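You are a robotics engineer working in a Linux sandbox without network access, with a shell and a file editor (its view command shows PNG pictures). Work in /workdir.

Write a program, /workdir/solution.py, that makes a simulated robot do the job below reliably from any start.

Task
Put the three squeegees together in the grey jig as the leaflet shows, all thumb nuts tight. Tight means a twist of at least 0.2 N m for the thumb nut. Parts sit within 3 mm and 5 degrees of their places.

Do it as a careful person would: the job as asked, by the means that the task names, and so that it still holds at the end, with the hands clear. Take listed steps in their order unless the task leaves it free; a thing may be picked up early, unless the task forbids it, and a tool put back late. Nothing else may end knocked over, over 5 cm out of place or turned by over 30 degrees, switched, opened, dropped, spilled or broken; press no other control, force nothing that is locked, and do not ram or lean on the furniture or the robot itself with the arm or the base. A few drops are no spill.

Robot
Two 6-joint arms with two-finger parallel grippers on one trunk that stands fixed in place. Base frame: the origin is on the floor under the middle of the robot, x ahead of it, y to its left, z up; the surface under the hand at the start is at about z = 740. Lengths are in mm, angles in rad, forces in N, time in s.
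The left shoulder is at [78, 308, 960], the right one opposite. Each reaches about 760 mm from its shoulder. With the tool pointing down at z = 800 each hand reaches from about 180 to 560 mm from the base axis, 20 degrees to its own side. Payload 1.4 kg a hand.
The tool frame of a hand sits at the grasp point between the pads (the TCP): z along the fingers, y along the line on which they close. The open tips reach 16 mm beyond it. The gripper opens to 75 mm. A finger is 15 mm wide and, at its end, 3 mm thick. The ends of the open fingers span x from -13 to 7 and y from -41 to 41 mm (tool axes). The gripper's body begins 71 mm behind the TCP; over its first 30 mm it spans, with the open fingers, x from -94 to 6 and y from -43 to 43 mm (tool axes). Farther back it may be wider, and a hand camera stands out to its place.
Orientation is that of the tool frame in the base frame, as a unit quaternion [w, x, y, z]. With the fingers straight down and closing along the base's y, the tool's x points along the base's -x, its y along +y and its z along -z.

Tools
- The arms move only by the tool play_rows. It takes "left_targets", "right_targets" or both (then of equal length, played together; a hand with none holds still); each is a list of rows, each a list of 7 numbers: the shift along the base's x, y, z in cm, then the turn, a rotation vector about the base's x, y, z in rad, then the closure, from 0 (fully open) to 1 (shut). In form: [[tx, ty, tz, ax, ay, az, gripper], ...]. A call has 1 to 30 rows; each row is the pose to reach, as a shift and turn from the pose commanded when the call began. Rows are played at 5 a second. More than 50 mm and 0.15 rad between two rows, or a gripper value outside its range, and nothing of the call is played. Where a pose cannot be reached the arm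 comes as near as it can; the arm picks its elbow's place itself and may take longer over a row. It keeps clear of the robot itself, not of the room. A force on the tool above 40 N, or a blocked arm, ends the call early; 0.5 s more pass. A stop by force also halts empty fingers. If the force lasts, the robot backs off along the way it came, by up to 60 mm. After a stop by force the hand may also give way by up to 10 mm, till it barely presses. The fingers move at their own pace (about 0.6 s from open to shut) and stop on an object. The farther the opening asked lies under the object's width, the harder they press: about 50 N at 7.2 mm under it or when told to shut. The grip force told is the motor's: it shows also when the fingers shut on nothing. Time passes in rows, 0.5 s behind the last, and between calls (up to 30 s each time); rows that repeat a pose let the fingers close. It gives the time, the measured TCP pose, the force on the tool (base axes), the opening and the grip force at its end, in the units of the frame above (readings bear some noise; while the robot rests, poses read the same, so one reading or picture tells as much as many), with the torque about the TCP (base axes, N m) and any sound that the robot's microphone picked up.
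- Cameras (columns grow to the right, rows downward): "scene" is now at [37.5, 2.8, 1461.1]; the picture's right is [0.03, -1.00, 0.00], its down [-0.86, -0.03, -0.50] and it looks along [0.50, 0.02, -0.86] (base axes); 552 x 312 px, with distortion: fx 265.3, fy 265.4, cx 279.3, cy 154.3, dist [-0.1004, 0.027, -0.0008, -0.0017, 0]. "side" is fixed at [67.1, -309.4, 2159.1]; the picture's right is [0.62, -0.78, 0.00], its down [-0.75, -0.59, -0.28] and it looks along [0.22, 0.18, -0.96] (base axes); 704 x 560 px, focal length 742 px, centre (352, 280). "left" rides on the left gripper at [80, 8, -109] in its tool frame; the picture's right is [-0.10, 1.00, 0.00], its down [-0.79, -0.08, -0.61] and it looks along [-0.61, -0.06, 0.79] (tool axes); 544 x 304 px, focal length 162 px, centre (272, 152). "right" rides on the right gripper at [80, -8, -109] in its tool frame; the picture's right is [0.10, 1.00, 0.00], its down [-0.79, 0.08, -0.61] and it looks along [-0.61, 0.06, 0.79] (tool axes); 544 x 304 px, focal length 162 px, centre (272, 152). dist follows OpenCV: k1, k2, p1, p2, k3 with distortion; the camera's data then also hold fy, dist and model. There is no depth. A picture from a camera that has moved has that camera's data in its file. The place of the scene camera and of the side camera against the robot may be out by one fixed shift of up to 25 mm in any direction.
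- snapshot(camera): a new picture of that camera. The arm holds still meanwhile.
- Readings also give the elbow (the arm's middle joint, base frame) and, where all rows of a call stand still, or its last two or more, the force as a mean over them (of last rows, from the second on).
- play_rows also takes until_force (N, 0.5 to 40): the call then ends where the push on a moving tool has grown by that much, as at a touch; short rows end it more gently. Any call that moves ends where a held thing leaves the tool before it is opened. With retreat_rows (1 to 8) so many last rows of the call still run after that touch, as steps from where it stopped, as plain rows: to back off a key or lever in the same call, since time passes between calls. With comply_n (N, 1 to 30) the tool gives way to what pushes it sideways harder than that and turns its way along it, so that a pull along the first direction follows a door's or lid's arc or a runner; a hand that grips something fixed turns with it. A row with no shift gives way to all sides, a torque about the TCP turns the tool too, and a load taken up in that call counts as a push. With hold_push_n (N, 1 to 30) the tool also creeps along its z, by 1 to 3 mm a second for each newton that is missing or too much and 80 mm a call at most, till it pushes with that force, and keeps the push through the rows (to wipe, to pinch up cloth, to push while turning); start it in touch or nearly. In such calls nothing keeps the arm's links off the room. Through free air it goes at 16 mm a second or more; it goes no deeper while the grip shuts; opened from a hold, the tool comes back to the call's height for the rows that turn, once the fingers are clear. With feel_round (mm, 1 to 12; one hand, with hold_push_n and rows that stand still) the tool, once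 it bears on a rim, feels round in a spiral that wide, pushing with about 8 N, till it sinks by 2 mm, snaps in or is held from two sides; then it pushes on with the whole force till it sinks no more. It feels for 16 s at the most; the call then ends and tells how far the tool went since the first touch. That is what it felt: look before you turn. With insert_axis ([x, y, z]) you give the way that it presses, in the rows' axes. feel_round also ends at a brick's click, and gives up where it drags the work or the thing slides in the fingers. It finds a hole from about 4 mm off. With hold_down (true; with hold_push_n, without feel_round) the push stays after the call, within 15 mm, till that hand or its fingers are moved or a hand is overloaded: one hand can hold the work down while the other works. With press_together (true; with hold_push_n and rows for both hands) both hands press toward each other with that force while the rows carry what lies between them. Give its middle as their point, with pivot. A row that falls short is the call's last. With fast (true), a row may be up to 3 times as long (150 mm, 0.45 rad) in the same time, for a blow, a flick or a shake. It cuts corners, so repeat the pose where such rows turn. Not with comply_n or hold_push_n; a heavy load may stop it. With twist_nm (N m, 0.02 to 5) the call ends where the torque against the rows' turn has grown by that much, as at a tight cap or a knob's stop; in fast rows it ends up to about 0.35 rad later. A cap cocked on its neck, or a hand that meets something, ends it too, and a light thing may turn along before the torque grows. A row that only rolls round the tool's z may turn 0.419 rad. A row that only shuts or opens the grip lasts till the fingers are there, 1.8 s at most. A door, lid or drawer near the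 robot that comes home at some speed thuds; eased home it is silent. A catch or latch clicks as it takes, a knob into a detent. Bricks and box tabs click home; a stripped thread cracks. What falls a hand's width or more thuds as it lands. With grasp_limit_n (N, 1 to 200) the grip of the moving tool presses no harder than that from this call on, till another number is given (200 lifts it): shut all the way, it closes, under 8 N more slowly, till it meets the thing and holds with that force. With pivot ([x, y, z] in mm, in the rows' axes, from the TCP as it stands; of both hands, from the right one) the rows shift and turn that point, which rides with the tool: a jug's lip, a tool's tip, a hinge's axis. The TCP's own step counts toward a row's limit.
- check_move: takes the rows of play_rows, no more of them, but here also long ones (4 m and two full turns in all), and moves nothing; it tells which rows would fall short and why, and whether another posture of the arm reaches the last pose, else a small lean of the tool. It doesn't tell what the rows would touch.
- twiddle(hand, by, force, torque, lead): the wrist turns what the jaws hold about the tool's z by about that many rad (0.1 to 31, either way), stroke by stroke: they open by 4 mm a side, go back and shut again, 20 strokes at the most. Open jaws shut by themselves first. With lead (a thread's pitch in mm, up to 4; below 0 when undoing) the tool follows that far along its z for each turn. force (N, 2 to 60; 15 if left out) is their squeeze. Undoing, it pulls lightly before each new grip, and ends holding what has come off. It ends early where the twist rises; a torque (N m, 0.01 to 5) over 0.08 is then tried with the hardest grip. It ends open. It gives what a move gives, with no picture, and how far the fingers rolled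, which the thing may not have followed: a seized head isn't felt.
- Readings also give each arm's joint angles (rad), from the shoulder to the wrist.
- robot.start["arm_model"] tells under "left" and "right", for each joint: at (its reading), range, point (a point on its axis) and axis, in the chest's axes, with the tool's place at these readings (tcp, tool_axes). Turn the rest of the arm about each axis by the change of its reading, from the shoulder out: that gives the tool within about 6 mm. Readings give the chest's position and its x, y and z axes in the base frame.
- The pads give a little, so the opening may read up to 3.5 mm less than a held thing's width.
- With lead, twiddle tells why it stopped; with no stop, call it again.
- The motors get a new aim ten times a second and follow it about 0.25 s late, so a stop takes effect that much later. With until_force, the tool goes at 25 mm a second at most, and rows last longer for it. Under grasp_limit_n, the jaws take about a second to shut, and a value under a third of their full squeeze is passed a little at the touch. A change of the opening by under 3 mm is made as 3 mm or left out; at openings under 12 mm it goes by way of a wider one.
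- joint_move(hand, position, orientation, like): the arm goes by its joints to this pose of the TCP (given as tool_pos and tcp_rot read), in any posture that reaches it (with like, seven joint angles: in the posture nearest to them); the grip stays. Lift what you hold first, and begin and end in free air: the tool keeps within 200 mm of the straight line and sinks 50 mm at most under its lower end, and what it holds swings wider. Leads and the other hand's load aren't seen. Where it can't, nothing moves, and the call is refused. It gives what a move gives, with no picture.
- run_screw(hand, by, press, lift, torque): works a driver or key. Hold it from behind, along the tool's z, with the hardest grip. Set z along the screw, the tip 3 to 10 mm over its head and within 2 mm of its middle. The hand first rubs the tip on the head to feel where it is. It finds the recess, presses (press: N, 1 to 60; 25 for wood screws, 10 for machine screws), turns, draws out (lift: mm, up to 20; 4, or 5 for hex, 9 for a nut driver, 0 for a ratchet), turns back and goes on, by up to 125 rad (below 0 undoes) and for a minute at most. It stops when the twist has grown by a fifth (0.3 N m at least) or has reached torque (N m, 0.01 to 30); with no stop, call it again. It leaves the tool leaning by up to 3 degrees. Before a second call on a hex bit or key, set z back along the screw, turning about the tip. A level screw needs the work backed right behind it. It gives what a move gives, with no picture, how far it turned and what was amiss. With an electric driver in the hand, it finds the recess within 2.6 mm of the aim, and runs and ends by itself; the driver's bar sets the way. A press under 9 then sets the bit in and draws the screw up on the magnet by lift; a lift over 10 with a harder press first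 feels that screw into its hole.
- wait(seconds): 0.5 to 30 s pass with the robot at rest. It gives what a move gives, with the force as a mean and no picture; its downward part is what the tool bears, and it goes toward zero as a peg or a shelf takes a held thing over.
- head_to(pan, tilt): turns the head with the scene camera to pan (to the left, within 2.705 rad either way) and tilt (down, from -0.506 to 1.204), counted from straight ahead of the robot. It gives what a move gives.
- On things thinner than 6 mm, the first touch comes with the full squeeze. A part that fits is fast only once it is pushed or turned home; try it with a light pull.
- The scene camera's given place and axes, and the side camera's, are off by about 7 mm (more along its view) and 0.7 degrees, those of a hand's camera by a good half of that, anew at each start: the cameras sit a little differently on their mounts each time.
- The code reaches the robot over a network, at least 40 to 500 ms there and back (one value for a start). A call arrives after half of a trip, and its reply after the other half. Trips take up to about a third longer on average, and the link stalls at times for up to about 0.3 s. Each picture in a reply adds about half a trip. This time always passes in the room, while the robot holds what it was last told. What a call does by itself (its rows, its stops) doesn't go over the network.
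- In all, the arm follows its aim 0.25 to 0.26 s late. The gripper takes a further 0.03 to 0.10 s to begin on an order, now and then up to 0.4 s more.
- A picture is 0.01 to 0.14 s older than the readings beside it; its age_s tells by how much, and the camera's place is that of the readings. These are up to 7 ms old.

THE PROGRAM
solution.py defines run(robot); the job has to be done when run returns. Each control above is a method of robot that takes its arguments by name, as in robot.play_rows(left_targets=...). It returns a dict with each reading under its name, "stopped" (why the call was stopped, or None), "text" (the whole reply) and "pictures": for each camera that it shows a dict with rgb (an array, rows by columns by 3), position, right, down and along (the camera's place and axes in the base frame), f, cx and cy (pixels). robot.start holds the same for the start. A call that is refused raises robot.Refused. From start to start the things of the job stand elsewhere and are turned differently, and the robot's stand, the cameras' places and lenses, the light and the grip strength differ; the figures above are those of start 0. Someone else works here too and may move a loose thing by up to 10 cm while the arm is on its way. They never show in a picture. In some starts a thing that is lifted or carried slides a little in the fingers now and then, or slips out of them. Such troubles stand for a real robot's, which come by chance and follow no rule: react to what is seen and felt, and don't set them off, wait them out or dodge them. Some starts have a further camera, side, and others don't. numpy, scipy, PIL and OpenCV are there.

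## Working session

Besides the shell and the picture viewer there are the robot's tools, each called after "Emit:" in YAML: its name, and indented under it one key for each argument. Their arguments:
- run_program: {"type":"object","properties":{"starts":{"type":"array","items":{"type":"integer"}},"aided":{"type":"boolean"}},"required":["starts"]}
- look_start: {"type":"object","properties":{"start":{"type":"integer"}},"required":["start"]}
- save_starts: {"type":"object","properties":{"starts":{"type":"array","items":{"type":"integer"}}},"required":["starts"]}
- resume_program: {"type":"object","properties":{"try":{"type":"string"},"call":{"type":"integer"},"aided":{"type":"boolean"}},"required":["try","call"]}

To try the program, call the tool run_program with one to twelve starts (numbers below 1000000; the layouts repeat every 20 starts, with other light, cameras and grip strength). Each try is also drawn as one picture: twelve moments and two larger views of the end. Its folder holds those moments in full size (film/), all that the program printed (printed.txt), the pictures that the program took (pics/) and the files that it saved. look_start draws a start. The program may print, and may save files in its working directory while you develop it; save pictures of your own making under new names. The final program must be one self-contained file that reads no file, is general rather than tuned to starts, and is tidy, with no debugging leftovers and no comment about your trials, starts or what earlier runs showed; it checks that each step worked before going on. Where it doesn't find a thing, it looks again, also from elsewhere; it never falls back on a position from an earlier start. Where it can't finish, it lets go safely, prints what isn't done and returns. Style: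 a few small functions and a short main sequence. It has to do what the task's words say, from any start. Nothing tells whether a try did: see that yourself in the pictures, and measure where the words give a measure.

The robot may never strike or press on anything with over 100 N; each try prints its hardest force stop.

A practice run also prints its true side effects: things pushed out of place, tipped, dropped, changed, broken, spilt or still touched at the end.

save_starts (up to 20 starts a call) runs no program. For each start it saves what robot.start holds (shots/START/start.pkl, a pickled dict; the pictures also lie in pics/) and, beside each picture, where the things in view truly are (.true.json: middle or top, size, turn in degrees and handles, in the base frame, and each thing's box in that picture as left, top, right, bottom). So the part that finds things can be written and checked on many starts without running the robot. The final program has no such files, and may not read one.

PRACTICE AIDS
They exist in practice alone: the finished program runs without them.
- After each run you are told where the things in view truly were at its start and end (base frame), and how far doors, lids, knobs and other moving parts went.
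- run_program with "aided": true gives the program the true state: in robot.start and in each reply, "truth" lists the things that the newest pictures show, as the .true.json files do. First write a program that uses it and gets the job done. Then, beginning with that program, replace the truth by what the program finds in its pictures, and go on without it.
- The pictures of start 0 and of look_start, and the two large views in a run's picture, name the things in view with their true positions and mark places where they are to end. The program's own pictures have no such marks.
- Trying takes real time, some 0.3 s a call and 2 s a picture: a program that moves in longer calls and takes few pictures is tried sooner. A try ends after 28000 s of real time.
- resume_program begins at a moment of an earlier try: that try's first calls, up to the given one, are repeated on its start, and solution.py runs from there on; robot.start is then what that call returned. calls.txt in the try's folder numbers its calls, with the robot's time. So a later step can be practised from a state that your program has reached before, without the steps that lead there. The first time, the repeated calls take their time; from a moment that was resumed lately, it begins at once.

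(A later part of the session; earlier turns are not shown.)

Emit:
run_program:
  starts: [718,800,802,804,805,809,810,811,812,813,818,819]

```text
start 718: the program ran to its end; ended at 2442 s after 1284 calls; force stops 0; side effects: none; picture: runs/050_start718/film.png
truly, at the start (base frame, mm): squeegee jig middle [450.0, -50.0, 752.0], turned -90.0 degrees; long squeegee handle middle [639.0, 297.0, 763.0], turned 93.0 degrees; orange squeegee rubber middle [584.0, -338.0, 760.0], turned -93.0 degrees; long clamp bar middle [382.0, -327.0, 759.0], turned -93.0 degrees; medium squeegee handle middle [498.0, 245.0, 766.0], turned -90.0 degrees; green squeegee rubber middle [516.0, -334.0, 760.0], turned -93.0 degrees; medium clamp bar middle [332.0, -324.0, 759.0], turned -93.0 degrees; short squeegee handle middle [411.0, 245.0, 766.0], turned -90.0 degrees; blue squeegee rubber middle [448.0, -331.0, 760.0], turned -93.0 degrees; short clamp bar middle [282.0, -322.0, 759.0], turned -93.0 degrees; thumb nut middle [477.0, 356.0, 757.0], turned -171.0 degrees; thumb nut middle [430.0, 328.0, 757.0], turned 71.0 degrees; thumb nut middle [266.0, 202.0, 752.0], turned 149.0 degrees; thumb nut middle [376.0, 361.0, 757.0], turned -8.0 degrees; thumb nut middle [297.0, 315.0, 757.0], turned -172.0 degrees; thumb nut middle [314.0, 390.0, 753.0], turned 180.0 degrees
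truly, at the end (base frame, mm): squeegee jig middle [422.0, -52.0, 752.0], turned -90.0 degrees; long squeegee handle middle [522.0, -52.0, 773.0], turned -90.0 degrees; orange squeegee rubber middle [499.0, -52.0, 768.0], turned -90.0 degrees; long clamp bar middle [508.0, -52.0, 774.0], turned 90.0 degrees; medium squeegee handle middle [427.0, -52.0, 773.0], turned -91.0 degrees; green squeegee rubber middle [403.0, -52.0, 768.0], turned -91.0 degrees; medium clamp bar middle [412.0, -52.0, 774.0], turned 89.0 degrees; short squeegee handle middle [332.0, -52.0, 773.0], turned -90.0 degrees; blue squeegee rubber middle [308.0, -51.0, 768.0], turned -90.0 degrees; short clamp bar middle [317.0, -51.0, 774.0], turned 90.0 degrees; thumb nut middle [316.0, -82.0, 785.0], turned 97.0 degrees; thumb nut middle [507.0, 18.0, 785.0], turned 83.0 degrees; thumb nut middle [506.0, -122.0, 785.0], turned 118.0 degrees; thumb nut middle [317.0, -22.0, 785.0], turned -98.0 degrees; thumb nut middle [412.0, -2.0, 785.0], turned 124.0 degrees; thumb nut middle [411.0, -102.0, 785.0], turned 44.0 degrees
real 3172 cpu 132

start 800: the program ran to its end; ended at 2548 s after 1257 calls; force stops 0; side effects: none; picture: runs/050_start800/film.png
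truly, at the start (base frame, mm): squeegee jig middle [500.0, -50.0, 752.0], turned -90.0 degrees; long squeegee handle middle [624.0, 318.0, 766.0], turned -91.0 degrees; orange squeegee rubber middle [636.0, -367.0, 760.0], turned -89.0 degrees; long clamp bar middle [433.0, -370.0, 759.0], turned -89.0 degrees; medium squeegee handle middle [527.0, 240.0, 766.0], turned -88.0 degrees; green squeegee rubber middle [568.0, -368.0, 760.0], turned -89.0 degrees; medium clamp bar middle [383.0, -370.0, 759.0], turned -89.0 degrees; short squeegee handle middle [440.0, 237.0, 766.0], turned -88.0 degrees; blue squeegee rubber middle [500.0, -369.0, 760.0], turned -89.0 degrees; short clamp bar middle [333.0, -371.0, 759.0], turned -89.0 degrees; thumb nut middle [506.0, 383.0, 748.0], turned 176.0 degrees; thumb nut middle [445.0, 371.0, 752.0], turned 81.0 degrees; thumb nut middle [312.0, 343.0, 757.0], turned 95.0 degrees; thumb nut middle [540.0, 131.0, 757.0], turned -157.0 degrees; thumb nut middle [380.0, 276.0, 757.0], turned 171.0 degrees; thumb nut middle [320.0, 298.0, 757.0], turned -5.0 degrees
truly, at the end (base frame, mm): squeegee jig middle [473.0, -55.0, 752.0], turned -91.0 degrees; long squeegee handle middle [573.0, -57.0, 773.0], turned -91.0 degrees; orange squeegee rubber middle [549.0, -57.0, 768.0], turned -91.0 degrees; long clamp bar middle [558.0, -57.0, 774.0], turned 88.0 degrees; medium squeegee handle middle [478.0, -55.0, 773.0], turned -91.0 degrees; green squeegee rubber middle [454.0, -55.0, 768.0], turned -91.0 degrees; medium clamp bar middle [463.0, -55.0, 774.0], turned 89.0 degrees; short squeegee handle middle [383.0, -53.0, 773.0], turned -91.0 degrees; blue squeegee rubber middle [359.0, -52.0, 768.0], turned -92.0 degrees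; short clamp bar middle [368.0, -52.0, 774.0], turned 88.0 degrees; thumb nut middle [367.0, -83.0, 785.0], turned 70.0 degrees; thumb nut middle [556.0, -127.0, 785.0], turned -20.0 degrees; thumb nut middle [369.0, -23.0, 785.0], turned 10.0 degrees; thumb nut middle [559.0, 13.0, 785.0], turned 173.0 degrees; thumb nut middle [461.0, -104.0, 785.0], turned -159.0 degrees; thumb nut middle [464.0, -4.0, 785.0], turned -68.0 degrees
real 3172 cpu 112

start 802: the program ran to its end; ended at 2053 s after 1133 calls; force stops 0; side effects: none; picture: runs/050_start802/film.png
truly, at the start (base frame, mm): squeegee jig middle [400.0, 100.0, 752.0], turned -90.0 degrees; long squeegee handle middle [579.0, 451.0, 766.0], turned 95.0 degrees; orange squeegee rubber middle [533.0, -181.0, 760.0], turned -90.0 degrees; long clamp bar middle [330.0, -183.0, 759.0], turned -90.0 degrees; medium squeegee handle middle [463.0, 424.0, 766.0], turned -98.0 degrees; green squeegee rubber middle [465.0, -182.0, 760.0], turned -90.0 degrees; medium clamp bar middle [280.0, -183.0, 759.0], turned -90.0 degrees; short squeegee handle middle [372.0, 432.0, 766.0], turned 97.0 degrees; blue squeegee rubber middle [397.0, -182.0, 760.0], turned -90.0 degrees; short clamp bar middle [230.0, -184.0, 759.0], turned -90.0 degrees; thumb nut middle [473.0, 288.0, 757.0], turned -94.0 degrees; thumb nut middle [232.0, 328.0, 757.0], turned 39.0 degrees; thumb nut middle [375.0, 348.0, 757.0], turned 149.0 degrees; thumb nut middle [363.0, 516.0, 757.0], turned -178.0 degrees; thumb nut middle [203.0, 273.0, 753.0], turned -84.0 degrees; thumb nut middle [301.0, 288.0, 757.0], turned -85.0 degrees
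truly, at the end (base frame, mm): squeegee jig middle [377.0, 95.0, 752.0], turned -91.0 degrees; long squeegee handle middle [477.0, 93.0, 773.0], turned -92.0 degrees; orange squeegee rubber middle [453.0, 93.0, 768.0], turned -92.0 degrees; long clamp bar middle [462.0, 93.0, 774.0], turned -92.0 degrees; medium squeegee handle middle [382.0, 95.0, 773.0], turned -92.0 degrees; green squeegee rubber middle [359.0, 96.0, 768.0], turned -92.0 degrees; medium clamp bar middle [368.0, 95.0, 774.0], turned -92.0 degrees; short squeegee handle middle [287.0, 97.0, 773.0], turned -92.0 degrees; blue squeegee rubber middle [264.0, 98.0, 768.0], turned -92.0 degrees; short clamp bar middle [273.0, 97.0, 774.0], turned -92.0 degrees; thumb nut middle [464.0, 163.0, 785.0], turned -123.0 degrees; thumb nut middle [273.0, 128.0, 785.0], turned -7.0 degrees; thumb nut middle [366.0, 45.0, 785.0], turned 103.0 degrees; thumb nut middle [271.0, 68.0, 785.0], turned 73.0 degrees; thumb nut middle [460.0, 23.0, 785.0], turned 130.0 degrees; thumb nut middle [369.0, 145.0, 785.0], turned -126.0 degrees
real 2736 cpu 99

start 804: the program ran to its end; ended at 2347 s after 1241 calls; force stops 0; side effects: none; picture: runs/050_start804/film.png
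truly, at the start (base frame, mm): squeegee jig middle [500.0, 100.0, 752.0], turned -90.0 degrees; long squeegee handle middle [635.0, 395.0, 766.0], turned -90.0 degrees; orange squeegee rubber middle [634.0, -226.0, 760.0], turned -88.0 degrees; long clamp bar middle [431.0, -233.0, 759.0], turned -88.0 degrees; medium squeegee handle middle [548.0, 395.0, 766.0], turned -90.0 degrees; green squeegee rubber middle [566.0, -228.0, 760.0], turned -88.0 degrees; medium clamp bar middle [381.0, -235.0, 759.0], turned -88.0 degrees; short squeegee handle middle [425.0, 374.0, 766.0], turned 95.0 degrees; blue squeegee rubber middle [498.0, -231.0, 760.0], turned -88.0 degrees; short clamp bar middle [331.0, -237.0, 759.0], turned -88.0 degrees; thumb nut middle [429.0, 504.0, 757.0], turned -34.0 degrees; thumb nut middle [556.0, 283.0, 757.0], turned 118.0 degrees; thumb nut middle [479.0, 530.0, 750.0], turned 40.0 degrees; thumb nut middle [416.0, 255.0, 753.0], turned -173.0 degrees; thumb nut middle [329.0, 274.0, 757.0], turned 90.0 degrees; thumb nut middle [377.0, 534.0, 753.0], turned -3.0 degrees
truly, at the end (base frame, mm): squeegee jig middle [471.0, 105.0, 752.0], turned -89.0 degrees; long squeegee handle middle [570.0, 106.0, 773.0], turned -89.0 degrees; orange squeegee rubber middle [547.0, 105.0, 768.0], turned -89.0 degrees; long clamp bar middle [556.0, 105.0, 774.0], turned -89.0 degrees; medium squeegee handle middle [475.0, 104.0, 773.0], turned -89.0 degrees; green squeegee rubber middle [451.0, 104.0, 768.0], turned -89.0 degrees; medium clamp bar middle [460.0, 103.0, 774.0], turned -89.0 degrees; short squeegee handle middle [381.0, 104.0, 773.0], turned -90.0 degrees; blue squeegee rubber middle [356.0, 103.0, 768.0], turned -89.0 degrees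; short clamp bar middle [365.0, 103.0, 774.0], turned -90.0 degrees; thumb nut middle [366.0, 73.0, 785.0], turned -120.0 degrees; thumb nut middle [461.0, 54.0, 785.0], turned -8.0 degrees; thumb nut middle [460.0, 154.0, 785.0], turned -100.0 degrees; thumb nut middle [555.0, 176.0, 785.0], turned 171.0 degrees; thumb nut middle [366.0, 133.0, 785.0], turned 47.0 degrees; thumb nut middle [556.0, 36.0, 785.0], turned 154.0 degrees
real 3021 cpu 121

start 805: the program ran to its end; ended at 2262 s after 1264 calls; force stops 0; side effects: none; picture: runs/050_start805/film.png
truly, at the start (base frame, mm): squeegee jig middle [456.0, 110.0, 752.0], turned 92.0 degrees; long squeegee handle middle [638.0, 404.0, 766.0], turned -89.0 degrees; orange squeegee rubber middle [630.0, -183.0, 760.0], turned -90.0 degrees; long clamp bar middle [427.0, -184.0, 759.0], turned -90.0 degrees; medium squeegee handle middle [551.0, 402.0, 766.0], turned -89.0 degrees; green squeegee rubber middle [562.0, -183.0, 760.0], turned -90.0 degrees; medium clamp bar middle [377.0, -184.0, 759.0], turned -90.0 degrees; short squeegee handle middle [414.0, 418.0, 766.0], turned 89.0 degrees; blue squeegee rubber middle [494.0, -184.0, 760.0], turned -90.0 degrees; short clamp bar middle [327.0, -184.0, 759.0], turned -90.0 degrees; thumb nut middle [486.0, 308.0, 757.0], turned 151.0 degrees; thumb nut middle [567.0, 520.0, 757.0], turned -57.0 degrees; thumb nut middle [349.0, 358.0, 757.0], turned 26.0 degrees; thumb nut middle [342.0, 512.0, 757.0], turned -114.0 degrees; thumb nut middle [328.0, 458.0, 757.0], turned 17.0 degrees; thumb nut middle [444.0, 539.0, 753.0], turned 179.0 degrees
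truly, at the end (base frame, mm): squeegee jig middle [431.0, 102.0, 752.0], turned 77.0 degrees; long squeegee handle middle [333.0, 124.0, 773.0], turned 77.0 degrees; orange squeegee rubber middle [356.0, 119.0, 768.0], turned 77.0 degrees; long clamp bar middle [348.0, 120.0, 774.0], turned -103.0 degrees; medium squeegee handle middle [426.0, 103.0, 773.0], turned 77.0 degrees; green squeegee rubber middle [449.0, 98.0, 768.0], turned 77.0 degrees; medium clamp bar middle [440.0, 100.0, 774.0], turned -103.0 degrees; short squeegee handle middle [518.0, 82.0, 773.0], turned 77.0 degrees; blue squeegee rubber middle [542.0, 76.0, 768.0], turned 78.0 degrees; short clamp bar middle [534.0, 78.0, 774.0], turned -103.0 degrees; thumb nut middle [539.0, 108.0, 785.0], turned 110.0 degrees; thumb nut middle [451.0, 149.0, 785.0], turned -134.0 degrees; thumb nut middle [429.0, 51.0, 785.0], turned -51.0 degrees; thumb nut middle [332.0, 52.0, 785.0], turned 147.0 degrees; thumb nut middle [526.0, 49.0, 785.0], turned -100.0 degrees; thumb nut middle [363.0, 189.0, 785.0], turned 35.0 degrees
real 2926 cpu 99

start 809: the program ran to its end; ended at 2095 s after 1140 calls; force stops 1, the hardest at 42 N; side effects: none; picture: runs/050_start809/film.png
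truly, at the start (base frame, mm): squeegee jig middle [400.0, 0.0, 752.0], turned -90.0 degrees; long squeegee handle middle [548.0, 328.0, 766.0], turned -87.0 degrees; orange squeegee rubber middle [544.0, -301.0, 760.0], turned -90.0 degrees; long clamp bar middle [341.0, -301.0, 759.0], turned -90.0 degrees; medium squeegee handle middle [448.0, 299.0, 766.0], turned -87.0 degrees; green squeegee rubber middle [476.0, -301.0, 760.0], turned -90.0 degrees; medium clamp bar middle [291.0, -301.0, 759.0], turned -90.0 degrees; short squeegee handle middle [361.0, 294.0, 766.0], turned -87.0 degrees; blue squeegee rubber middle [408.0, -301.0, 760.0], turned -90.0 degrees; short clamp bar middle [241.0, -301.0, 759.0], turned -90.0 degrees; thumb nut middle [308.0, 209.0, 757.0], turned -73.0 degrees; thumb nut middle [209.0, 402.0, 751.0], turned -26.0 degrees; thumb nut middle [407.0, 432.0, 750.0], turned 36.0 degrees; thumb nut middle [389.0, 209.0, 757.0], turned -154.0 degrees; thumb nut middle [209.0, 330.0, 753.0], turned -86.0 degrees; thumb nut middle [221.0, 216.0, 752.0], turned -24.0 degrees
truly, at the end (base frame, mm): squeegee jig middle [377.0, -4.0, 752.0], turned -91.0 degrees; long squeegee handle middle [477.0, -7.0, 773.0], turned -91.0 degrees; orange squeegee rubber middle [452.0, -7.0, 768.0], turned -91.0 degrees; long clamp bar middle [461.0, -8.0, 774.0], turned 89.0 degrees; medium squeegee handle middle [407.0, 387.0, 766.0], turned -23.0 degrees; green squeegee rubber middle [399.0, 365.0, 761.0], turned -23.0 degrees; medium clamp bar middle [402.0, 373.0, 767.0], turned 157.0 degrees; short squeegee handle middle [287.0, -2.0, 773.0], turned -92.0 degrees; blue squeegee rubber middle [263.0, -2.0, 768.0], turned -92.0 degrees; short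 clamp bar middle [272.0, -2.0, 774.0], turned 89.0 degrees; thumb nut middle [271.0, -31.0, 785.0], turned -123.0 degrees; thumb nut middle [273.0, 29.0, 785.0], turned 43.0 degrees; thumb nut middle [408.0, 434.0, 750.0], turned 35.0 degrees; thumb nut middle [389.0, 209.0, 757.0], turned -154.0 degrees; thumb nut middle [373.0, 46.0, 764.0], turned -145.0 degrees; thumb nut middle [221.0, 216.0, 752.0], turned -23.0 degrees
Giving up: the medium squeegee's left nut does not sit in its place
NOT DONE 16
real 2265 cpu 209

start 810: the program ran to its end; ended at 2561 s after 1285 calls; force stops 0; side effects: none; picture: runs/050_start810/film.png
truly, at the start (base frame, mm): squeegee jig middle [500.0, 50.0, 752.0], turned -90.0 degrees; long squeegee handle middle [634.0, 415.0, 766.0], turned -87.0 degrees; orange squeegee rubber middle [655.0, -234.0, 760.0], turned -90.0 degrees; long clamp bar middle [452.0, -232.0, 759.0], turned -90.0 degrees; medium squeegee handle middle [547.0, 410.0, 766.0], turned -87.0 degrees; green squeegee rubber middle [587.0, -233.0, 760.0], turned -90.0 degrees; medium clamp bar middle [402.0, -232.0, 759.0], turned -90.0 degrees; short squeegee handle middle [460.0, 405.0, 766.0], turned -87.0 degrees; blue squeegee rubber middle [519.0, -233.0, 760.0], turned -90.0 degrees; short clamp bar middle [352.0, -232.0, 759.0], turned -90.0 degrees; thumb nut middle [484.0, 225.0, 748.0], turned -67.0 degrees; thumb nut middle [458.0, 294.0, 757.0], turned -64.0 degrees; thumb nut middle [386.0, 340.0, 757.0], turned 44.0 degrees; thumb nut middle [322.0, 289.0, 752.0], turned 133.0 degrees; thumb nut middle [585.0, 305.0, 757.0], turned -86.0 degrees; thumb nut middle [331.0, 452.0, 757.0], turned -123.0 degrees
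truly, at the end (base frame, mm): squeegee jig middle [473.0, 52.0, 752.0], turned -92.0 degrees; long squeegee handle middle [572.0, 49.0, 773.0], turned -92.0 degrees; orange squeegee rubber middle [549.0, 50.0, 768.0], turned -92.0 degrees; long clamp bar middle [557.0, 50.0, 774.0], turned -92.0 degrees; medium squeegee handle middle [477.0, 52.0, 773.0], turned -92.0 degrees; green squeegee rubber middle [454.0, 52.0, 768.0], turned -92.0 degrees; medium clamp bar middle [463.0, 52.0, 774.0], turned -92.0 degrees; short squeegee handle middle [383.0, 55.0, 773.0], turned -92.0 degrees; blue squeegee rubber middle [359.0, 56.0, 768.0], turned -92.0 degrees; short clamp bar middle [368.0, 56.0, 774.0], turned -92.0 degrees; thumb nut middle [369.0, 85.0, 785.0], turned -117.0 degrees; thumb nut middle [461.0, 3.0, 785.0], turned -134.0 degrees; thumb nut middle [367.0, 25.0, 785.0], turned -24.0 degrees; thumb nut middle [555.0, -20.0, 785.0], turned 87.0 degrees; thumb nut middle [559.0, 120.0, 785.0], turned -118.0 degrees; thumb nut middle [464.0, 103.0, 785.0], turned 166.0 degrees
real 3212 cpu 98

start 811: the program ran to its end; ended at 2675 s after 1318 calls; force stops 0; side effects: none; picture: runs/050_start811/film.png
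truly, at the start (base frame, mm): squeegee jig middle [500.0, 100.0, 752.0], turned -90.0 degrees; long squeegee handle middle [671.0, 477.0, 766.0], turned 100.0 degrees; orange squeegee rubber middle [639.0, -196.0, 760.0], turned -90.0 degrees; long clamp bar middle [436.0, -195.0, 759.0], turned -90.0 degrees; medium squeegee handle middle [539.0, 405.0, 766.0], turned -92.0 degrees; green squeegee rubber middle [571.0, -196.0, 760.0], turned -90.0 degrees; medium clamp bar middle [386.0, -194.0, 759.0], turned -90.0 degrees; short squeegee handle middle [367.0, 392.0, 766.0], turned -106.0 degrees; blue squeegee rubber middle [503.0, -195.0, 760.0], turned -90.0 degrees; short clamp bar middle [336.0, -194.0, 759.0], turned -90.0 degrees; thumb nut middle [448.0, 260.0, 748.0], turned 17.0 degrees; thumb nut middle [371.0, 520.0, 757.0], turned 94.0 degrees; thumb nut middle [512.0, 267.0, 753.0], turned 177.0 degrees; thumb nut middle [438.0, 518.0, 757.0], turned -96.0 degrees; thumb nut middle [331.0, 289.0, 757.0], turned 62.0 degrees; thumb nut middle [607.0, 319.0, 757.0], turned -91.0 degrees
truly, at the end (base frame, mm): squeegee jig middle [471.0, 103.0, 752.0], turned -91.0 degrees; long squeegee handle middle [571.0, 101.0, 773.0], turned -91.0 degrees; orange squeegee rubber middle [547.0, 102.0, 768.0], turned -91.0 degrees; long clamp bar middle [556.0, 101.0, 774.0], turned -91.0 degrees; medium squeegee handle middle [476.0, 102.0, 773.0], turned -91.0 degrees; green squeegee rubber middle [452.0, 102.0, 768.0], turned -91.0 degrees; medium clamp bar middle [461.0, 103.0, 774.0], turned 89.0 degrees; short squeegee handle middle [381.0, 104.0, 773.0], turned -91.0 degrees; blue squeegee rubber middle [358.0, 103.0, 768.0], turned -91.0 degrees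; short clamp bar middle [367.0, 103.0, 774.0], turned -91.0 degrees; thumb nut middle [367.0, 134.0, 785.0], turned -29.0 degrees; thumb nut middle [461.0, 153.0, 785.0], turned 8.0 degrees; thumb nut middle [555.0, 31.0, 785.0], turned 26.0 degrees; thumb nut middle [460.0, 53.0, 785.0], turned 179.0 degrees; thumb nut middle [365.0, 74.0, 785.0], turned -3.0 degrees; thumb nut middle [557.0, 171.0, 785.0], turned 162.0 degrees
real 3338 cpu 107

start 812: the program ran to its end; ended at 2467 s after 1221 calls; force stops 0; side effects: none; picture: runs/050_start812/film.png
truly, at the start (base frame, mm): squeegee jig middle [450.0, 100.0, 752.0], turned -90.0 degrees; long squeegee handle middle [578.0, 464.0, 766.0], turned -92.0 degrees; orange squeegee rubber middle [598.0, -226.0, 760.0], turned -91.0 degrees; long clamp bar middle [395.0, -223.0, 759.0], turned -91.0 degrees; medium squeegee handle middle [498.0, 395.0, 766.0], turned -90.0 degrees; green squeegee rubber middle [530.0, -225.0, 760.0], turned -91.0 degrees; medium clamp bar middle [345.0, -222.0, 759.0], turned -91.0 degrees; short squeegee handle middle [411.0, 395.0, 766.0], turned -90.0 degrees; blue squeegee rubber middle [462.0, -224.0, 760.0], turned -91.0 degrees; short clamp bar middle [295.0, -221.0, 759.0], turned -91.0 degrees; thumb nut middle [356.0, 506.0, 757.0], turned 118.0 degrees; thumb nut middle [260.0, 303.0, 753.0], turned 87.0 degrees; thumb nut middle [344.0, 365.0, 757.0], turned 27.0 degrees; thumb nut middle [287.0, 349.0, 757.0], turned -62.0 degrees; thumb nut middle [481.0, 513.0, 757.0], turned -71.0 degrees; thumb nut middle [571.0, 250.0, 753.0], turned 1.0 degrees
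truly, at the end (base frame, mm): squeegee jig middle [422.0, 98.0, 752.0], turned -91.0 degrees; long squeegee handle middle [522.0, 96.0, 773.0], turned -91.0 degrees; orange squeegee rubber middle [499.0, 96.0, 768.0], turned -91.0 degrees; long clamp bar middle [508.0, 96.0, 774.0], turned -91.0 degrees; medium squeegee handle middle [427.0, 98.0, 773.0], turned -91.0 degrees; green squeegee rubber middle [404.0, 98.0, 768.0], turned -91.0 degrees; medium clamp bar middle [412.0, 98.0, 774.0], turned -91.0 degrees; short squeegee handle middle [332.0, 100.0, 773.0], turned -92.0 degrees; blue squeegee rubber middle [309.0, 100.0, 768.0], turned -92.0 degrees; short clamp bar middle [318.0, 99.0, 774.0], turned -92.0 degrees; thumb nut middle [413.0, 148.0, 785.0], turned 33.0 degrees; thumb nut middle [509.0, 167.0, 785.0], turned -41.0 degrees; thumb nut middle [411.0, 48.0, 785.0], turned -39.0 degrees; thumb nut middle [318.0, 130.0, 785.0], turned -127.0 degrees; thumb nut middle [316.0, 70.0, 785.0], turned -159.0 degrees; thumb nut middle [505.0, 27.0, 785.0], turned -154.0 degrees
real 3189 cpu 123

start 813: the program ran to its end; ended at 2456 s after 1334 calls; force stops 0; side effects: none; picture: runs/050_start813/film.png
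truly, at the start (base frame, mm): squeegee jig middle [500.0, 0.0, 752.0], turned -90.0 degrees; long squeegee handle middle [630.0, 311.0, 766.0], turned -86.0 degrees; orange squeegee rubber middle [637.0, -319.0, 760.0], turned -93.0 degrees; long clamp bar middle [434.0, -308.0, 759.0], turned -93.0 degrees; medium squeegee handle middle [543.0, 305.0, 766.0], turned -86.0 degrees; green squeegee rubber middle [569.0, -315.0, 760.0], turned -93.0 degrees; medium clamp bar middle [384.0, -306.0, 759.0], turned -93.0 degrees; short squeegee handle middle [445.0, 335.0, 766.0], turned 171.0 degrees; blue squeegee rubber middle [501.0, -312.0, 760.0], turned -93.0 degrees; short clamp bar middle [334.0, -303.0, 759.0], turned -93.0 degrees; thumb nut middle [447.0, 444.0, 753.0], turned 4.0 degrees; thumb nut middle [454.0, 263.0, 757.0], turned -2.0 degrees; thumb nut middle [378.0, 401.0, 757.0], turned 109.0 degrees; thumb nut middle [434.0, 206.0, 757.0], turned -89.0 degrees; thumb nut middle [558.0, 187.0, 757.0], turned -62.0 degrees; thumb nut middle [360.0, 183.0, 757.0], turned 103.0 degrees
truly, at the end (base frame, mm): squeegee jig middle [468.0, 9.0, 752.0], turned -84.0 degrees; long squeegee handle middle [567.0, 19.0, 773.0], turned -84.0 degrees; orange squeegee rubber middle [544.0, 16.0, 768.0], turned -84.0 degrees; long clamp bar middle [553.0, 17.0, 774.0], turned -84.0 degrees; medium squeegee handle middle [473.0, 9.0, 773.0], turned -84.0 degrees; green squeegee rubber middle [449.0, 7.0, 768.0], turned -84.0 degrees; medium clamp bar middle [458.0, 8.0, 774.0], turned -84.0 degrees; short squeegee handle middle [379.0, -1.0, 773.0], turned -85.0 degrees; blue squeegee rubber middle [355.0, -3.0, 768.0], turned -85.0 degrees; short clamp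 bar middle [364.0, -2.0, 774.0], turned -84.0 degrees; thumb nut middle [453.0, 58.0, 785.0], turned -82.0 degrees; thumb nut middle [545.0, 87.0, 785.0], turned -64.0 degrees; thumb nut middle [361.0, 28.0, 785.0], turned 26.0 degrees; thumb nut middle [559.0, -52.0, 785.0], turned -114.0 degrees; thumb nut middle [463.0, -42.0, 785.0], turned -79.0 degrees; thumb nut middle [366.0, -32.0, 785.0], turned 58.0 degrees
real 3058 cpu 107

start 818: the program ran to its end; ended at 3642 s after 2212 calls; force stops 0; side effects: none; picture: runs/050_start818/film.png
truly, at the start (base frame, mm): squeegee jig middle [450.0, -50.0, 752.0], turned -90.0 degrees; long squeegee handle middle [639.0, 297.0, 763.0], turned 93.0 degrees; orange squeegee rubber middle [584.0, -338.0, 760.0], turned -93.0 degrees; long clamp bar middle [382.0, -327.0, 759.0], turned -93.0 degrees; medium squeegee handle middle [498.0, 245.0, 766.0], turned -90.0 degrees; green squeegee rubber middle [516.0, -334.0, 760.0], turned -93.0 degrees; medium clamp bar middle [332.0, -324.0, 759.0], turned -93.0 degrees; short squeegee handle middle [411.0, 245.0, 766.0], turned -90.0 degrees; blue squeegee rubber middle [448.0, -331.0, 760.0], turned -93.0 degrees; short clamp bar middle [282.0, -322.0, 759.0], turned -93.0 degrees; thumb nut middle [477.0, 356.0, 757.0], turned -171.0 degrees; thumb nut middle [430.0, 328.0, 757.0], turned 71.0 degrees; thumb nut middle [266.0, 202.0, 752.0], turned 149.0 degrees; thumb nut middle [376.0, 361.0, 757.0], turned -8.0 degrees; thumb nut middle [297.0, 315.0, 757.0], turned -172.0 degrees; thumb nut middle [314.0, 390.0, 753.0], turned 180.0 degrees
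truly, at the end (base frame, mm): squeegee jig middle [383.0, -46.0, 752.0], turned -88.0 degrees; long squeegee handle middle [483.0, -42.0, 782.0], turned -64.0 degrees; orange squeegee rubber middle [462.0, -53.0, 779.0], turned -64.0 degrees; long clamp bar middle [470.0, -49.0, 784.0], turned 116.0 degrees; medium squeegee handle middle [388.0, -46.0, 773.0], turned -88.0 degrees; green squeegee rubber middle [364.0, -47.0, 768.0], turned -88.0 degrees; medium clamp bar middle [373.0, -47.0, 774.0], turned 92.0 degrees; short squeegee handle middle [293.0, -49.0, 773.0], turned -88.0 degrees; blue squeegee rubber middle [270.0, -50.0, 768.0], turned -88.0 degrees; short clamp bar middle [279.0, -49.0, 774.0], turned 92.0 degrees; thumb nut middle [375.0, -96.0, 785.0], turned -155.0 degrees; thumb nut middle [371.0, 4.0, 785.0], turned 8.0 degrees; thumb nut middle [395.0, -246.0, 757.0], turned 67.0 degrees; thumb nut middle [277.0, -20.0, 785.0], turned -91.0 degrees; thumb nut middle [279.0, -80.0, 785.0], turned 120.0 degrees; thumb nut middle [439.0, 15.0, 795.0], turned 50.0 degrees
Giving up: the long squeegee's right nut does not go into its place
NOT DONE 22
real 5056 cpu 292

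start 819: the program ran to its end; ended at 2203 s after 1228 calls; force stops 0; side effects: none; picture: runs/050_start819/film.png
truly, at the start (base frame, mm): squeegee jig middle [450.0, -50.0, 752.0], turned -90.0 degrees; long squeegee handle middle [578.0, 252.0, 766.0], turned -87.0 degrees; orange squeegee rubber middle [596.0, -339.0, 760.0], turned -87.0 degrees; long clamp bar middle [393.0, -350.0, 759.0], turned -87.0 degrees; medium squeegee handle middle [492.0, 248.0, 766.0], turned -87.0 degrees; green squeegee rubber middle [528.0, -343.0, 760.0], turned -87.0 degrees; medium clamp bar middle [343.0, -353.0, 759.0], turned -87.0 degrees; short squeegee handle middle [405.0, 244.0, 766.0], turned -87.0 degrees; blue squeegee rubber middle [460.0, -346.0, 760.0], turned -87.0 degrees; short clamp bar middle [293.0, -355.0, 759.0], turned -87.0 degrees; thumb nut middle [405.0, 384.0, 748.0], turned 94.0 degrees; thumb nut middle [473.0, 356.0, 757.0], turned -19.0 degrees; thumb nut middle [278.0, 127.0, 757.0], turned 11.0 degrees; thumb nut middle [417.0, 134.0, 757.0], turned 164.0 degrees; thumb nut middle [488.0, 143.0, 757.0], turned 14.0 degrees; thumb nut middle [247.0, 230.0, 753.0], turned 96.0 degrees
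truly, at the end (base frame, mm): squeegee jig middle [424.0, -52.0, 752.0], turned -90.0 degrees; long squeegee handle middle [524.0, -51.0, 773.0], turned -90.0 degrees; orange squeegee rubber middle [500.0, -52.0, 768.0], turned -90.0 degrees; long clamp bar middle [510.0, -52.0, 774.0], turned 90.0 degrees; medium squeegee handle middle [429.0, -52.0, 773.0], turned -90.0 degrees; green squeegee rubber middle [406.0, -52.0, 768.0], turned -90.0 degrees; medium clamp bar middle [415.0, -51.0, 774.0], turned 90.0 degrees; short squeegee handle middle [334.0, -52.0, 773.0], turned -90.0 degrees; blue squeegee rubber middle [311.0, -51.0, 768.0], turned -90.0 degrees; short clamp bar middle [320.0, -51.0, 774.0], turned 90.0 degrees; thumb nut middle [319.0, -82.0, 785.0], turned -11.0 degrees; thumb nut middle [414.0, -1.0, 785.0], turned -108.0 degrees; thumb nut middle [319.0, -22.0, 785.0], turned -14.0 degrees; thumb nut middle [414.0, -101.0, 785.0], turned 119.0 degrees; thumb nut middle [509.0, 19.0, 785.0], turned 29.0 degrees; thumb nut middle [509.0, -121.0, 785.0], turned -28.0 degrees
real 2892 cpu 110
```

```bash
cd /workdir; python3 tmp/rep.py 050 | grep -v "commanded pose" | cut -c1-150; awk '/== place medium squeegee.s left nut/{f=1} f' runs/050_start809/log.txt | grep -v " jig  \| seat  \|settled\|beyond\|^jig" | head -70 | cut -c1-190
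```

```text
050_start718 steps 35 stopovers 0 pulls 0 hops 0 last: withdraw
    [793 place medium right nut] STOP 834 stopped in row 9 (left hand): the held thing left the tool; the co
    [1071 place long right nut] STOP 1113 stopped in row 4 (right hand): the held thing left the tool; the 
050_start800 steps 33 stopovers 0 pulls 0 hops 0 last: withdraw
    [1035 place long right nut] STOP 1079 stopped in row 9 (right hand): the held thing left the tool; the 
050_start802 steps 30 stopovers 0 pulls 0 hops 0 last: withdraw
    [374 place short bar] TEXT  right hand : row  (row : the arm would meet the robot's body; short b
050_start804 steps 33 stopovers 0 pulls 0 hops 0 last: withdraw
050_start805 steps 35 stopovers 0 pulls 0 hops 0 last: withdraw
050_start809 steps 34 stopovers 0 pulls 0 hops 0 last: withdraw
    [377 place short left nut] STOP 420 stopped in row 18 (left hand): the held thing left the tool; the c
    [648 place medium left nut] the medium squeegee's left nut does not go into its place
    [648 place medium left nut] STOP 852 stopped in row 9 (left hand): the force on the tool passed its lim
    [648 place medium left nut] the medium squeegee's left nut does not sit in its place
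050_start810 steps 34 stopovers 0 pulls 0 hops 0 last: withdraw
    [72 fetch_jig] STOP 97 stopped in row 1 (left hand): the held thing left the tool; the com
050_start811 steps 36 stopovers 0 pulls 0 hops 0 last: withdraw
    [71 fetch_jig] STOP 95 stopped in row 2 (left hand): the held thing left the tool; the com
    [297 place medium rubber] STOP 312 stopped in row 2 (right hand): the held thing left the tool; the c
    [456 place medium bar] a place is out of the right arm's reach
    [1007 place long left nut] the long squeegee's left nut does not sit in its place
050_start812 steps 34 stopovers 0 pulls 0 hops 0 last: withdraw
    [159 place long handle] the long handle is not where it was
050_start813 steps 38 stopovers 0 pulls 0 hops 0 last: withdraw
    [71 fetch_jig] STOP 84 stopped in row 2 (left hand): the held thing left the tool; the com
    [71 fetch_jig] STOP 111 stopped in row 2 (left hand): the held thing left the tool; the co
    [147 place short handle] STOP 185 stopped in row 7 (left hand): the held thing left the tool; the co
    [564 place short left nut] STOP 585 stopped in row 7 (left hand): the held thing left the tool; the co
050_start818 steps 45 stopovers 0 pulls 0 hops 0 last: withdraw
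    [159 place long handle] STOP 220 stopped in row 10 (left hand): the held thing left the tool; the c
    [281 place medium rubber] STOP 298 stopped in row 3 (right hand): the held thing left the tool; the c
    [605 place short right nut] STOP 628 stopped in row 6 (left hand): the held thing left the tool; the co
    [850 place medium right nut] STOP 868 stopped in row 3 (left hand): the held thing left the tool; the co
    [905 tighten medium right nut] TEXT  right hand : row  (row : the arm can't take that pose from this postu
    [1116 place long right nut] the long squeegee's right nut does not sit in its place
    [1116 place long right nut] the long squeegee's right nut does not go into its place
    [1116 place long right nut] the long squeegee's right nut does not sit in its place
    [1116 place long right nut] the long squeegee's right nut does not go into its place
050_start819 steps 32 stopovers 0 pulls 0 hops 0 last: withdraw
== place medium squeegee's left nut t 1199.2
  spotted (226.0 334.0 749.0 y0.0 t0.0 0.0)
   ~655 examine medium squeegee's left nut 0.18 [4.1 5.6 8.8 | 132.7 11.6 -111.3] (230.1 339.6 757.8 y10.0 t137.9 0.0)
   ~657 examine medium squeegee's left nut 0.13 [4.1 5.6 8.8 | 132.7 11.6 -111.3] (230.1 339.6 757.8 y10.0 t137.9 0.0)
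 plan medium squeegee's left nut left 26 (220.3 337.9 764.1 y10.0 t0.0 20.0) (309.0 330.0 761.0 y79.9 t0.0 -90.0) (307.5 321.4 768.9 y79.9 t-0.0 30.0) 1.31
   ~662 pick medium squeegee's left nut 0.42 [5.8 -0.1 0.9 | 0.0 0.0 0.0] 
   ~665 pick medium squeegee's left nut 0.48 [-1.9 0.5 1.0 | -0.2 0.1 0.0] 
  lowered [0.9 -0.7 0.4 | -0.3 -0.2 0.3] [ 0.2  0.2 -0.1] False
  gripped 25.1
  lowered [-4.0 -0.1 5.3 | -0.1 0.5 -0.2] [-0.1  0.8 -1.3] True
== place medium squeegee's left nut t 1257.7
  spotted (309.0 330.0 761.0 y79.9 t0.0 -90.0)
   ~678 examine medium squeegee's left nut 0.12 [4.7 8.6 16.9 | -5.1 160.3 -58.2] (297.6 314.8 765.7 y40.0 t0.0 80.0)
   ~680 examine medium squeegee's left nut 0.1 [4.7 8.6 16.9 | -5.1 160.3 -58.2] (297.6 314.8 765.7 y40.0 t0.0 80.0)
 plan medium squeegee's left nut left 26 (308.1 323.7 775.3 y40.0 t-0.0 35.0) (319.0 262.0 749.8 y-40.0 t0.0 10.0) (315.7 264.8 766.0 y-40.0 t0.0 -35.0) 2.26
   ~685 pick medium squeegee's left nut 0.39 [22.1 -3.1 -2.8 | 0.0 0.3 0.0] 
   ~687 pick medium squeegee's left nut 0.38 [24.7 -1.4 -7.5 | 0.1 0.6 0.0] 
  lowered [-0.0 0.6 1.1 | 0.2 -0.3 0.1] [-0.5 -0.7 -0.2] False
  gripped 24.9
  lowered [7.0 -0.7 10.0 | -0.2 0.2 0.3] [ 0.8 -0.3  0.7] True
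== place medium squeegee's left nut t 1312.3
  spotted (319.0 262.0 749.8 y-40.0 t0.0 10.0)
   ~701 examine medium squeegee's left nut 0.2 [-4.5 -5.4 -1.1 | -3.5 -9.6 39.9] (312.0 260.9 749.5 y0.0 t0.0 0.0)
   ~703 examine medium squeegee's left nut 0.25 [-4.5 -5.4 -1.1 | -3.5 -9.6 39.9] (312.0 260.9 749.5 y0.0 t0.0 0.0)
 plan medium squeegee's left nut left 26 (310.5 262.2 769.5 y-40.0 t0.0 -0.0) (383.8 51.5 776.0 y-31.8 t-0.0 0.1) (382.1 52.6 796.0 y-31.8 t-0.0 0.1) 0.06
   ~705 pick medium squeegee's left nut 0.75 [1.7 -1.0 -7.7 | 0.0 0.0 0.0] 
   ~708 pick medium squeegee's left nut 0.81 [3.1 -0.1 -5.5 | 0.0 0.0 0.0] 
  lowered [-0.3 -0.3 -0.2 | 0.0 -0.1 0.0] [-0.1  0.4  0.3] False
  gripped 24.6
   ~713 hold medium squeegee's left nut 0.74 [1.4 0.4 -0.0 | -0.0 0.0 -0.0] 
  lowered [-1.0 -1.1 4.4 | -0.1 0.3 0.1] [-0.6  0.1 -0.4] True
  felt 12.4
   ~719 hold medium squeegee's left nut 1.0 [-1.2 0.0 -0.0 | 0.0 0.0 -0.0] 
  lowered [0.3 0.8 10.5 | 0.1 0.0 0.1] [-0.5  0.2 -0.7] True
   ~724 hold medium squeegee's left nut 0.68 [-1.0 0.2 -0.0 | -0.0 0.0 -0.0] 
  down 0.34 13.8 [0.2 -0.1 13.8 | 0.1 -0.0 -0.0]
  lowered [-0.4 -0.0 10.7 | 0.1 0.0 -0.0] [0.3 0.  0.5] True
   ~730 hold medium squeegee's left nut 0.73 [-1.0 0.2 -0.0 | -0.0 0.0 -0.0] 
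  down 0.15 13.6 [-0.3 0.1 13.6 | 0.1 -0.0 0.0]
  lowered [0.3 0.3 10.3 | 0.1 -0.1 -0.2] [ 0.3 -0.3  0.8] True
   ~737 hold medium squeegee's left nut 0.64 [-1.0 0.3 -0.0 | -0.0 0.0 -0.0] 
  down 1.81 13.6 [1.7 0.0 13.6 | 0.1 -0.0 -0.3]
  lowered [0.6 0.0 11.1 | 0.2 0.1 0.1] [-0.9  0.8 -0.6] True
   ~742 hold medium squeegee's left nut 0.73 [-1.0 0.3 -0.0 | -0.0 0.0 -0.0] 
  down 1.02 14.5 [0.7 0.6 14.5 | 0.2 0.2 0.1]
  lowered [0.2 -0.2 11.1 | -0.2 -0.0 0.1] [ 0.6 -0.3  1.9] True
   ~748 hold medium squeegee's left nut 0.59 [-0.9 0.3 -0.0 | -0.0 0.0 -0.0] 
  down 1.66 13.5 [-1.3 1.2 13.5 | -0.1 -0.1 0.2]
  lowered [0.7 -0.1 11.1 | -0.1 -0.3 -0.3] [-1.   0.7 -0.7] True
   ~753 hold medium squeegee's left nut 0.64 [-0.9 0.1 -0.0 | -0.0 0.0 -0.0] 
  down 1.25 14.6 [0.8 -0.9 14.6 | -0.1 -0.3 -0.1]
  lowered [-0.6 -0.8 10.8 | 0.1 0.2 0.1] [0.  0.8 0.6] True
   ~758 hold medium squeegee's left nut 0.77 [-0.9 0.2 -0.0 | -0.0 0.0 -0.0] 
  down 0.83 13.5 [-0.4 -0.7 13.5 | 0.1 0.2 0.1]
  lowered [0.9 -1.0 11.2 | 0.2 -0.1 -0.2] [-1.4  1.1 -0.2] True
   ~763 hold medium squeegee's left nut 0.73 [-0.9 0.1 -0.0 | -0.0 0.0 -0.0] 
  down 4.47 14.3 [4.2 -1.2 14.4 | 0.1 -0.1 -0.2]
  lowered [-0.6 0.5 10.6 | -0.2 0.3 0.2] [-0.8  0.7  0.1] True
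   ~768 hold medium squeegee's left nut 0.68 [-0.8 0.2 -0.0 | -0.0 0.0 -0.0] 
  down 1.25 13.5 [1.1 0.5 13.5 | -0.0 0.3 -0.2]
  lowered [0.2 -0.1 10.7 | -0.1 -0.3 -0.1] [-0.9  0.2 -0.2] True
   ~773 hold medium squeegee's left nut 0.64 [-0.8 0.1 -0.0 | -0.0 0.0 -0.0] 
  down 2.02 13.7 [-0.5 2.0 13.7 | -0.2 -0.3 -0.1]
  lowered [-0.3 0.9 3.4 | 0.0 0.3 0.3] [ 0.5 -0.9  0.6] True
   ~778 hold medium squeegee's left nut 1.0 [-1.0 -0.0 -0.0 | -0.0 0.0 0.0] 
  down 3.53 6.6 [-3.3 1.4 6.6 | -0.1 0.3 0.3]
  lowered [-0.7 -0.1 3.7 | 0.2 -0.0 -0.1] [0.8 0.7 1. ] False
   ~784 hold medium squeegee's left nut 1.0 [-1.1 -0.1 -0.0 | -0.0 0.0 0.0] 
  down 3.23 6.5 [-3.1 1.1 6.4 | 0.4 -0.0 0.2]
  lowered [-1.6 -0.6 6.4 | 0.0 0.3 -0.2] [-0.1  0.5 -0.5] True
```

```bash
cd /workdir; awk '/~784 hold/{f=1} f' runs/050_start809/log.txt | grep -v "settled\|beyond\|^jig" | head -44 | cut -c1-170; grep "^   ~7[1-8]. \(jig\|seat\)" runs/050_start809/log.txt | awk '{print $1,$2,$3}' | tr '\n' ' '; python3 tmp/sh.py 050_start809 713 724 748 763 778 784 k=3 c=3 crop=200,70,350,210
```

```text
   ~784 hold medium squeegee's left nut 1.0 [-1.1 -0.1 -0.0 | -0.0 0.0 0.0] 
   ~784 jig  0.56 [1.5 -1.3 0.3 | -0.1 -0.2 -0.1] 
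   ~784 seat  0.51 [1.3 0.7 0.0 | 0.0 0.0 0.0] 
  down 3.23 6.5 [-3.1 1.1 6.4 | 0.4 -0.0 0.2]
  lowered [-1.6 -0.6 6.4 | 0.0 0.3 -0.2] [-0.1  0.5 -0.5] True
   ~790 hold medium squeegee's left nut 1.0 [-1.5 0.0 0.0 | -0.0 -0.0 -0.0] 
   ~790 jig  0.52 [-0.5 0.2 0.2 | -0.0 0.2 0.0] 
   ~790 seat  0.24 [-1.6 0.9 0.0 | 0.0 0.0 0.4] 
  down 5.73 9.0 [-1.6 -5.5 9.0 | -0.1 0.1 -0.7]
  lowered [0.5 0.2 9.0 | 0.2 -0.2 0.2] [-0.8  0.4 -0.7] True
   ~796 hold medium squeegee's left nut 1.0 [-1.4 -0.1 0.0 | -0.0 -0.0 0.0] 
   ~796 jig  0.51 [-0.4 0.8 -0.3 | 0.0 -0.1 0.1] 
   ~796 seat  0.16 [-0.6 0.2 0.0 | 0.0 -0.0 -0.0] 
  down 2.66 12.3 [2.4 -1.0 12.3 | 0.3 -0.1 0.5]
  lowered [2.3 1.5 26.2 | 0.1 0.1 -0.2] [ 1.3 -0.2 10.1] True
TROUBLE the medium squeegee's left nut does not go into its place
== place medium squeegee's left nut t 1453.7
  spotted (312.0 260.9 749.5 y-40.0 t0.0 0.0)
   ~806 examine medium squeegee's left nut 0.21 [4.9 2.7 44.3 | -31.3 177.3 0.0] (317.5 259.8 793.9 y160.0 t-180.0 0.0)
   ~808 examine medium squeegee's left nut 0.22 [4.9 2.7 44.3 | -31.3 177.3 0.0] (317.5 259.8 793.9 y160.0 t-180.0 0.0)
 plan medium squeegee's left nut left 26 (323.0 259.3 795.6 y-5.0 t-0.0 40.0) (371.0 336.0 771.4 y-100.0 t142.8 0.0) (371.0 335.8 777.2 y80.0 t0.0 -35.0) 2.82
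   ~813 pick medium squeegee's left nut 0.49 [3.6 -1.1 2.6 | 0.1 -0.0 0.0] 
   ~816 pick medium squeegee's left nut 0.47 [-0.0 -0.2 1.0 | 0.1 0.1 0.0] 
  lowered [-0.4 0.6 -0.5 | 0.1 -0.1 0.1] [-0.6  0.1  0.1] False
  gripped 24.6
  lowered [7.7 4.3 12.7 | 0.6 0.5 -1.1] [ 0.6 -0.5 -1.3] True
== place medium squeegee's left nut t 1507.5
  spotted (371.0 336.0 771.4 y-100.0 t142.8 0.0)
   ~829 examine medium squeegee's left nut 0.0 [4.6 -14.3 -16.1 | 70.9 -30.5 -3.1] (382.2 317.0 771.1 y10.0 t0.0 70.0)
   ~831 examine medium squeegee's left nut 0.0 [4.6 -14.3 -16.1 | 70.9 -30.5 -3.1] (382.2 317.0 771.1 y10.0 t0.0 70.0)
  spotted (392.0 408.0 749.0 y0.0 t0.0 0.0)
   ~836 examine medium squeegee's left nut 0.22 [-20.0 -12.9 29.5 | 0.0 20.0 0.0] (372.0 395.1 778.5 y0.0 t0.0 20.0)
   ~838 examine medium squeegee's left nut 0.22 [-20.0 -12.9 29.5 | 0.0 20.0 0.0] (372.0 395.1 778.5 y0.0 t0.0 20.0)
 plan medium squeegee's left nut left 26 (375.2 395.1 797.1 y-0.0 t-0.0 10.0) (385.0 302.0 748.5 y0.0 t0.0 0.0) (381.6 302.0 767.0 y0.0 t0.0 -10.0) 0.26
   ~843 pick medium squeegee's left nut 0.78 [4.1 -0.3 -6.8 | -0.0 0.2 -0.0] 
   ~846 pick medium squeegee's left nut 0.71 [0.8 -0.9 -1.9 | 0.0 0.1 -0.0] 
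   ~848 pick medium squeegee's left nut 0.82 [1.3 -0.3 -1.3 | 0.2 0.2 -0.0] 
  lowered [0.5 -0.4 1.6 | -0.1 0.1 0.1] [-0.3  0.9 -0.2] False
  gripped 24.9
STOP 852 stopped in row 9 (left hand): the force on the tool passed its limit at 42 N (the readings are from after the stop); the commanded pose is now the measured one
  lowered [-1.8 -0.7 7.5 | -0.2 0.2 0.0] [-0.3 -0.4  0.7] True
TROUBLE stopped in row 9 (left hand): the force on the tool passed its limit at 42 N (the readings are from after the stop); the commanded pose is now the measured one
== place medium squeegee's left nut t 1578.6
  spotted (372.0 395.1 778.5 y-0.0 t-0.0 20.0)
~713 jig 0.55 ~713 seat 0.55 ~719 jig 0.55 ~719 seat 0.57 ~724 jig 0.54 ~724 seat 0.54 ~730 jig 0.53 ~730 seat 0.54 ~737 jig 0.56 ~737 seat 0.56 ~742 jig 0.53 ~742 seat 0.55 ~748 jig 0.53 ~748 seat 0.53 ~753 jig 0.55 ~753 seat 0.55 ~758 jig 0.55 ~758 seat 0.56 ~763 jig 0.55 ~763 seat 0.55 ~768 jig 0.56 ~768 seat 0.54 ~773 jig 0.54 ~773 seat 0.54 ~778 jig 0.54 ~778 seat 0.52 ~784 jig 0.56 ~784 seat 0.51 6
```

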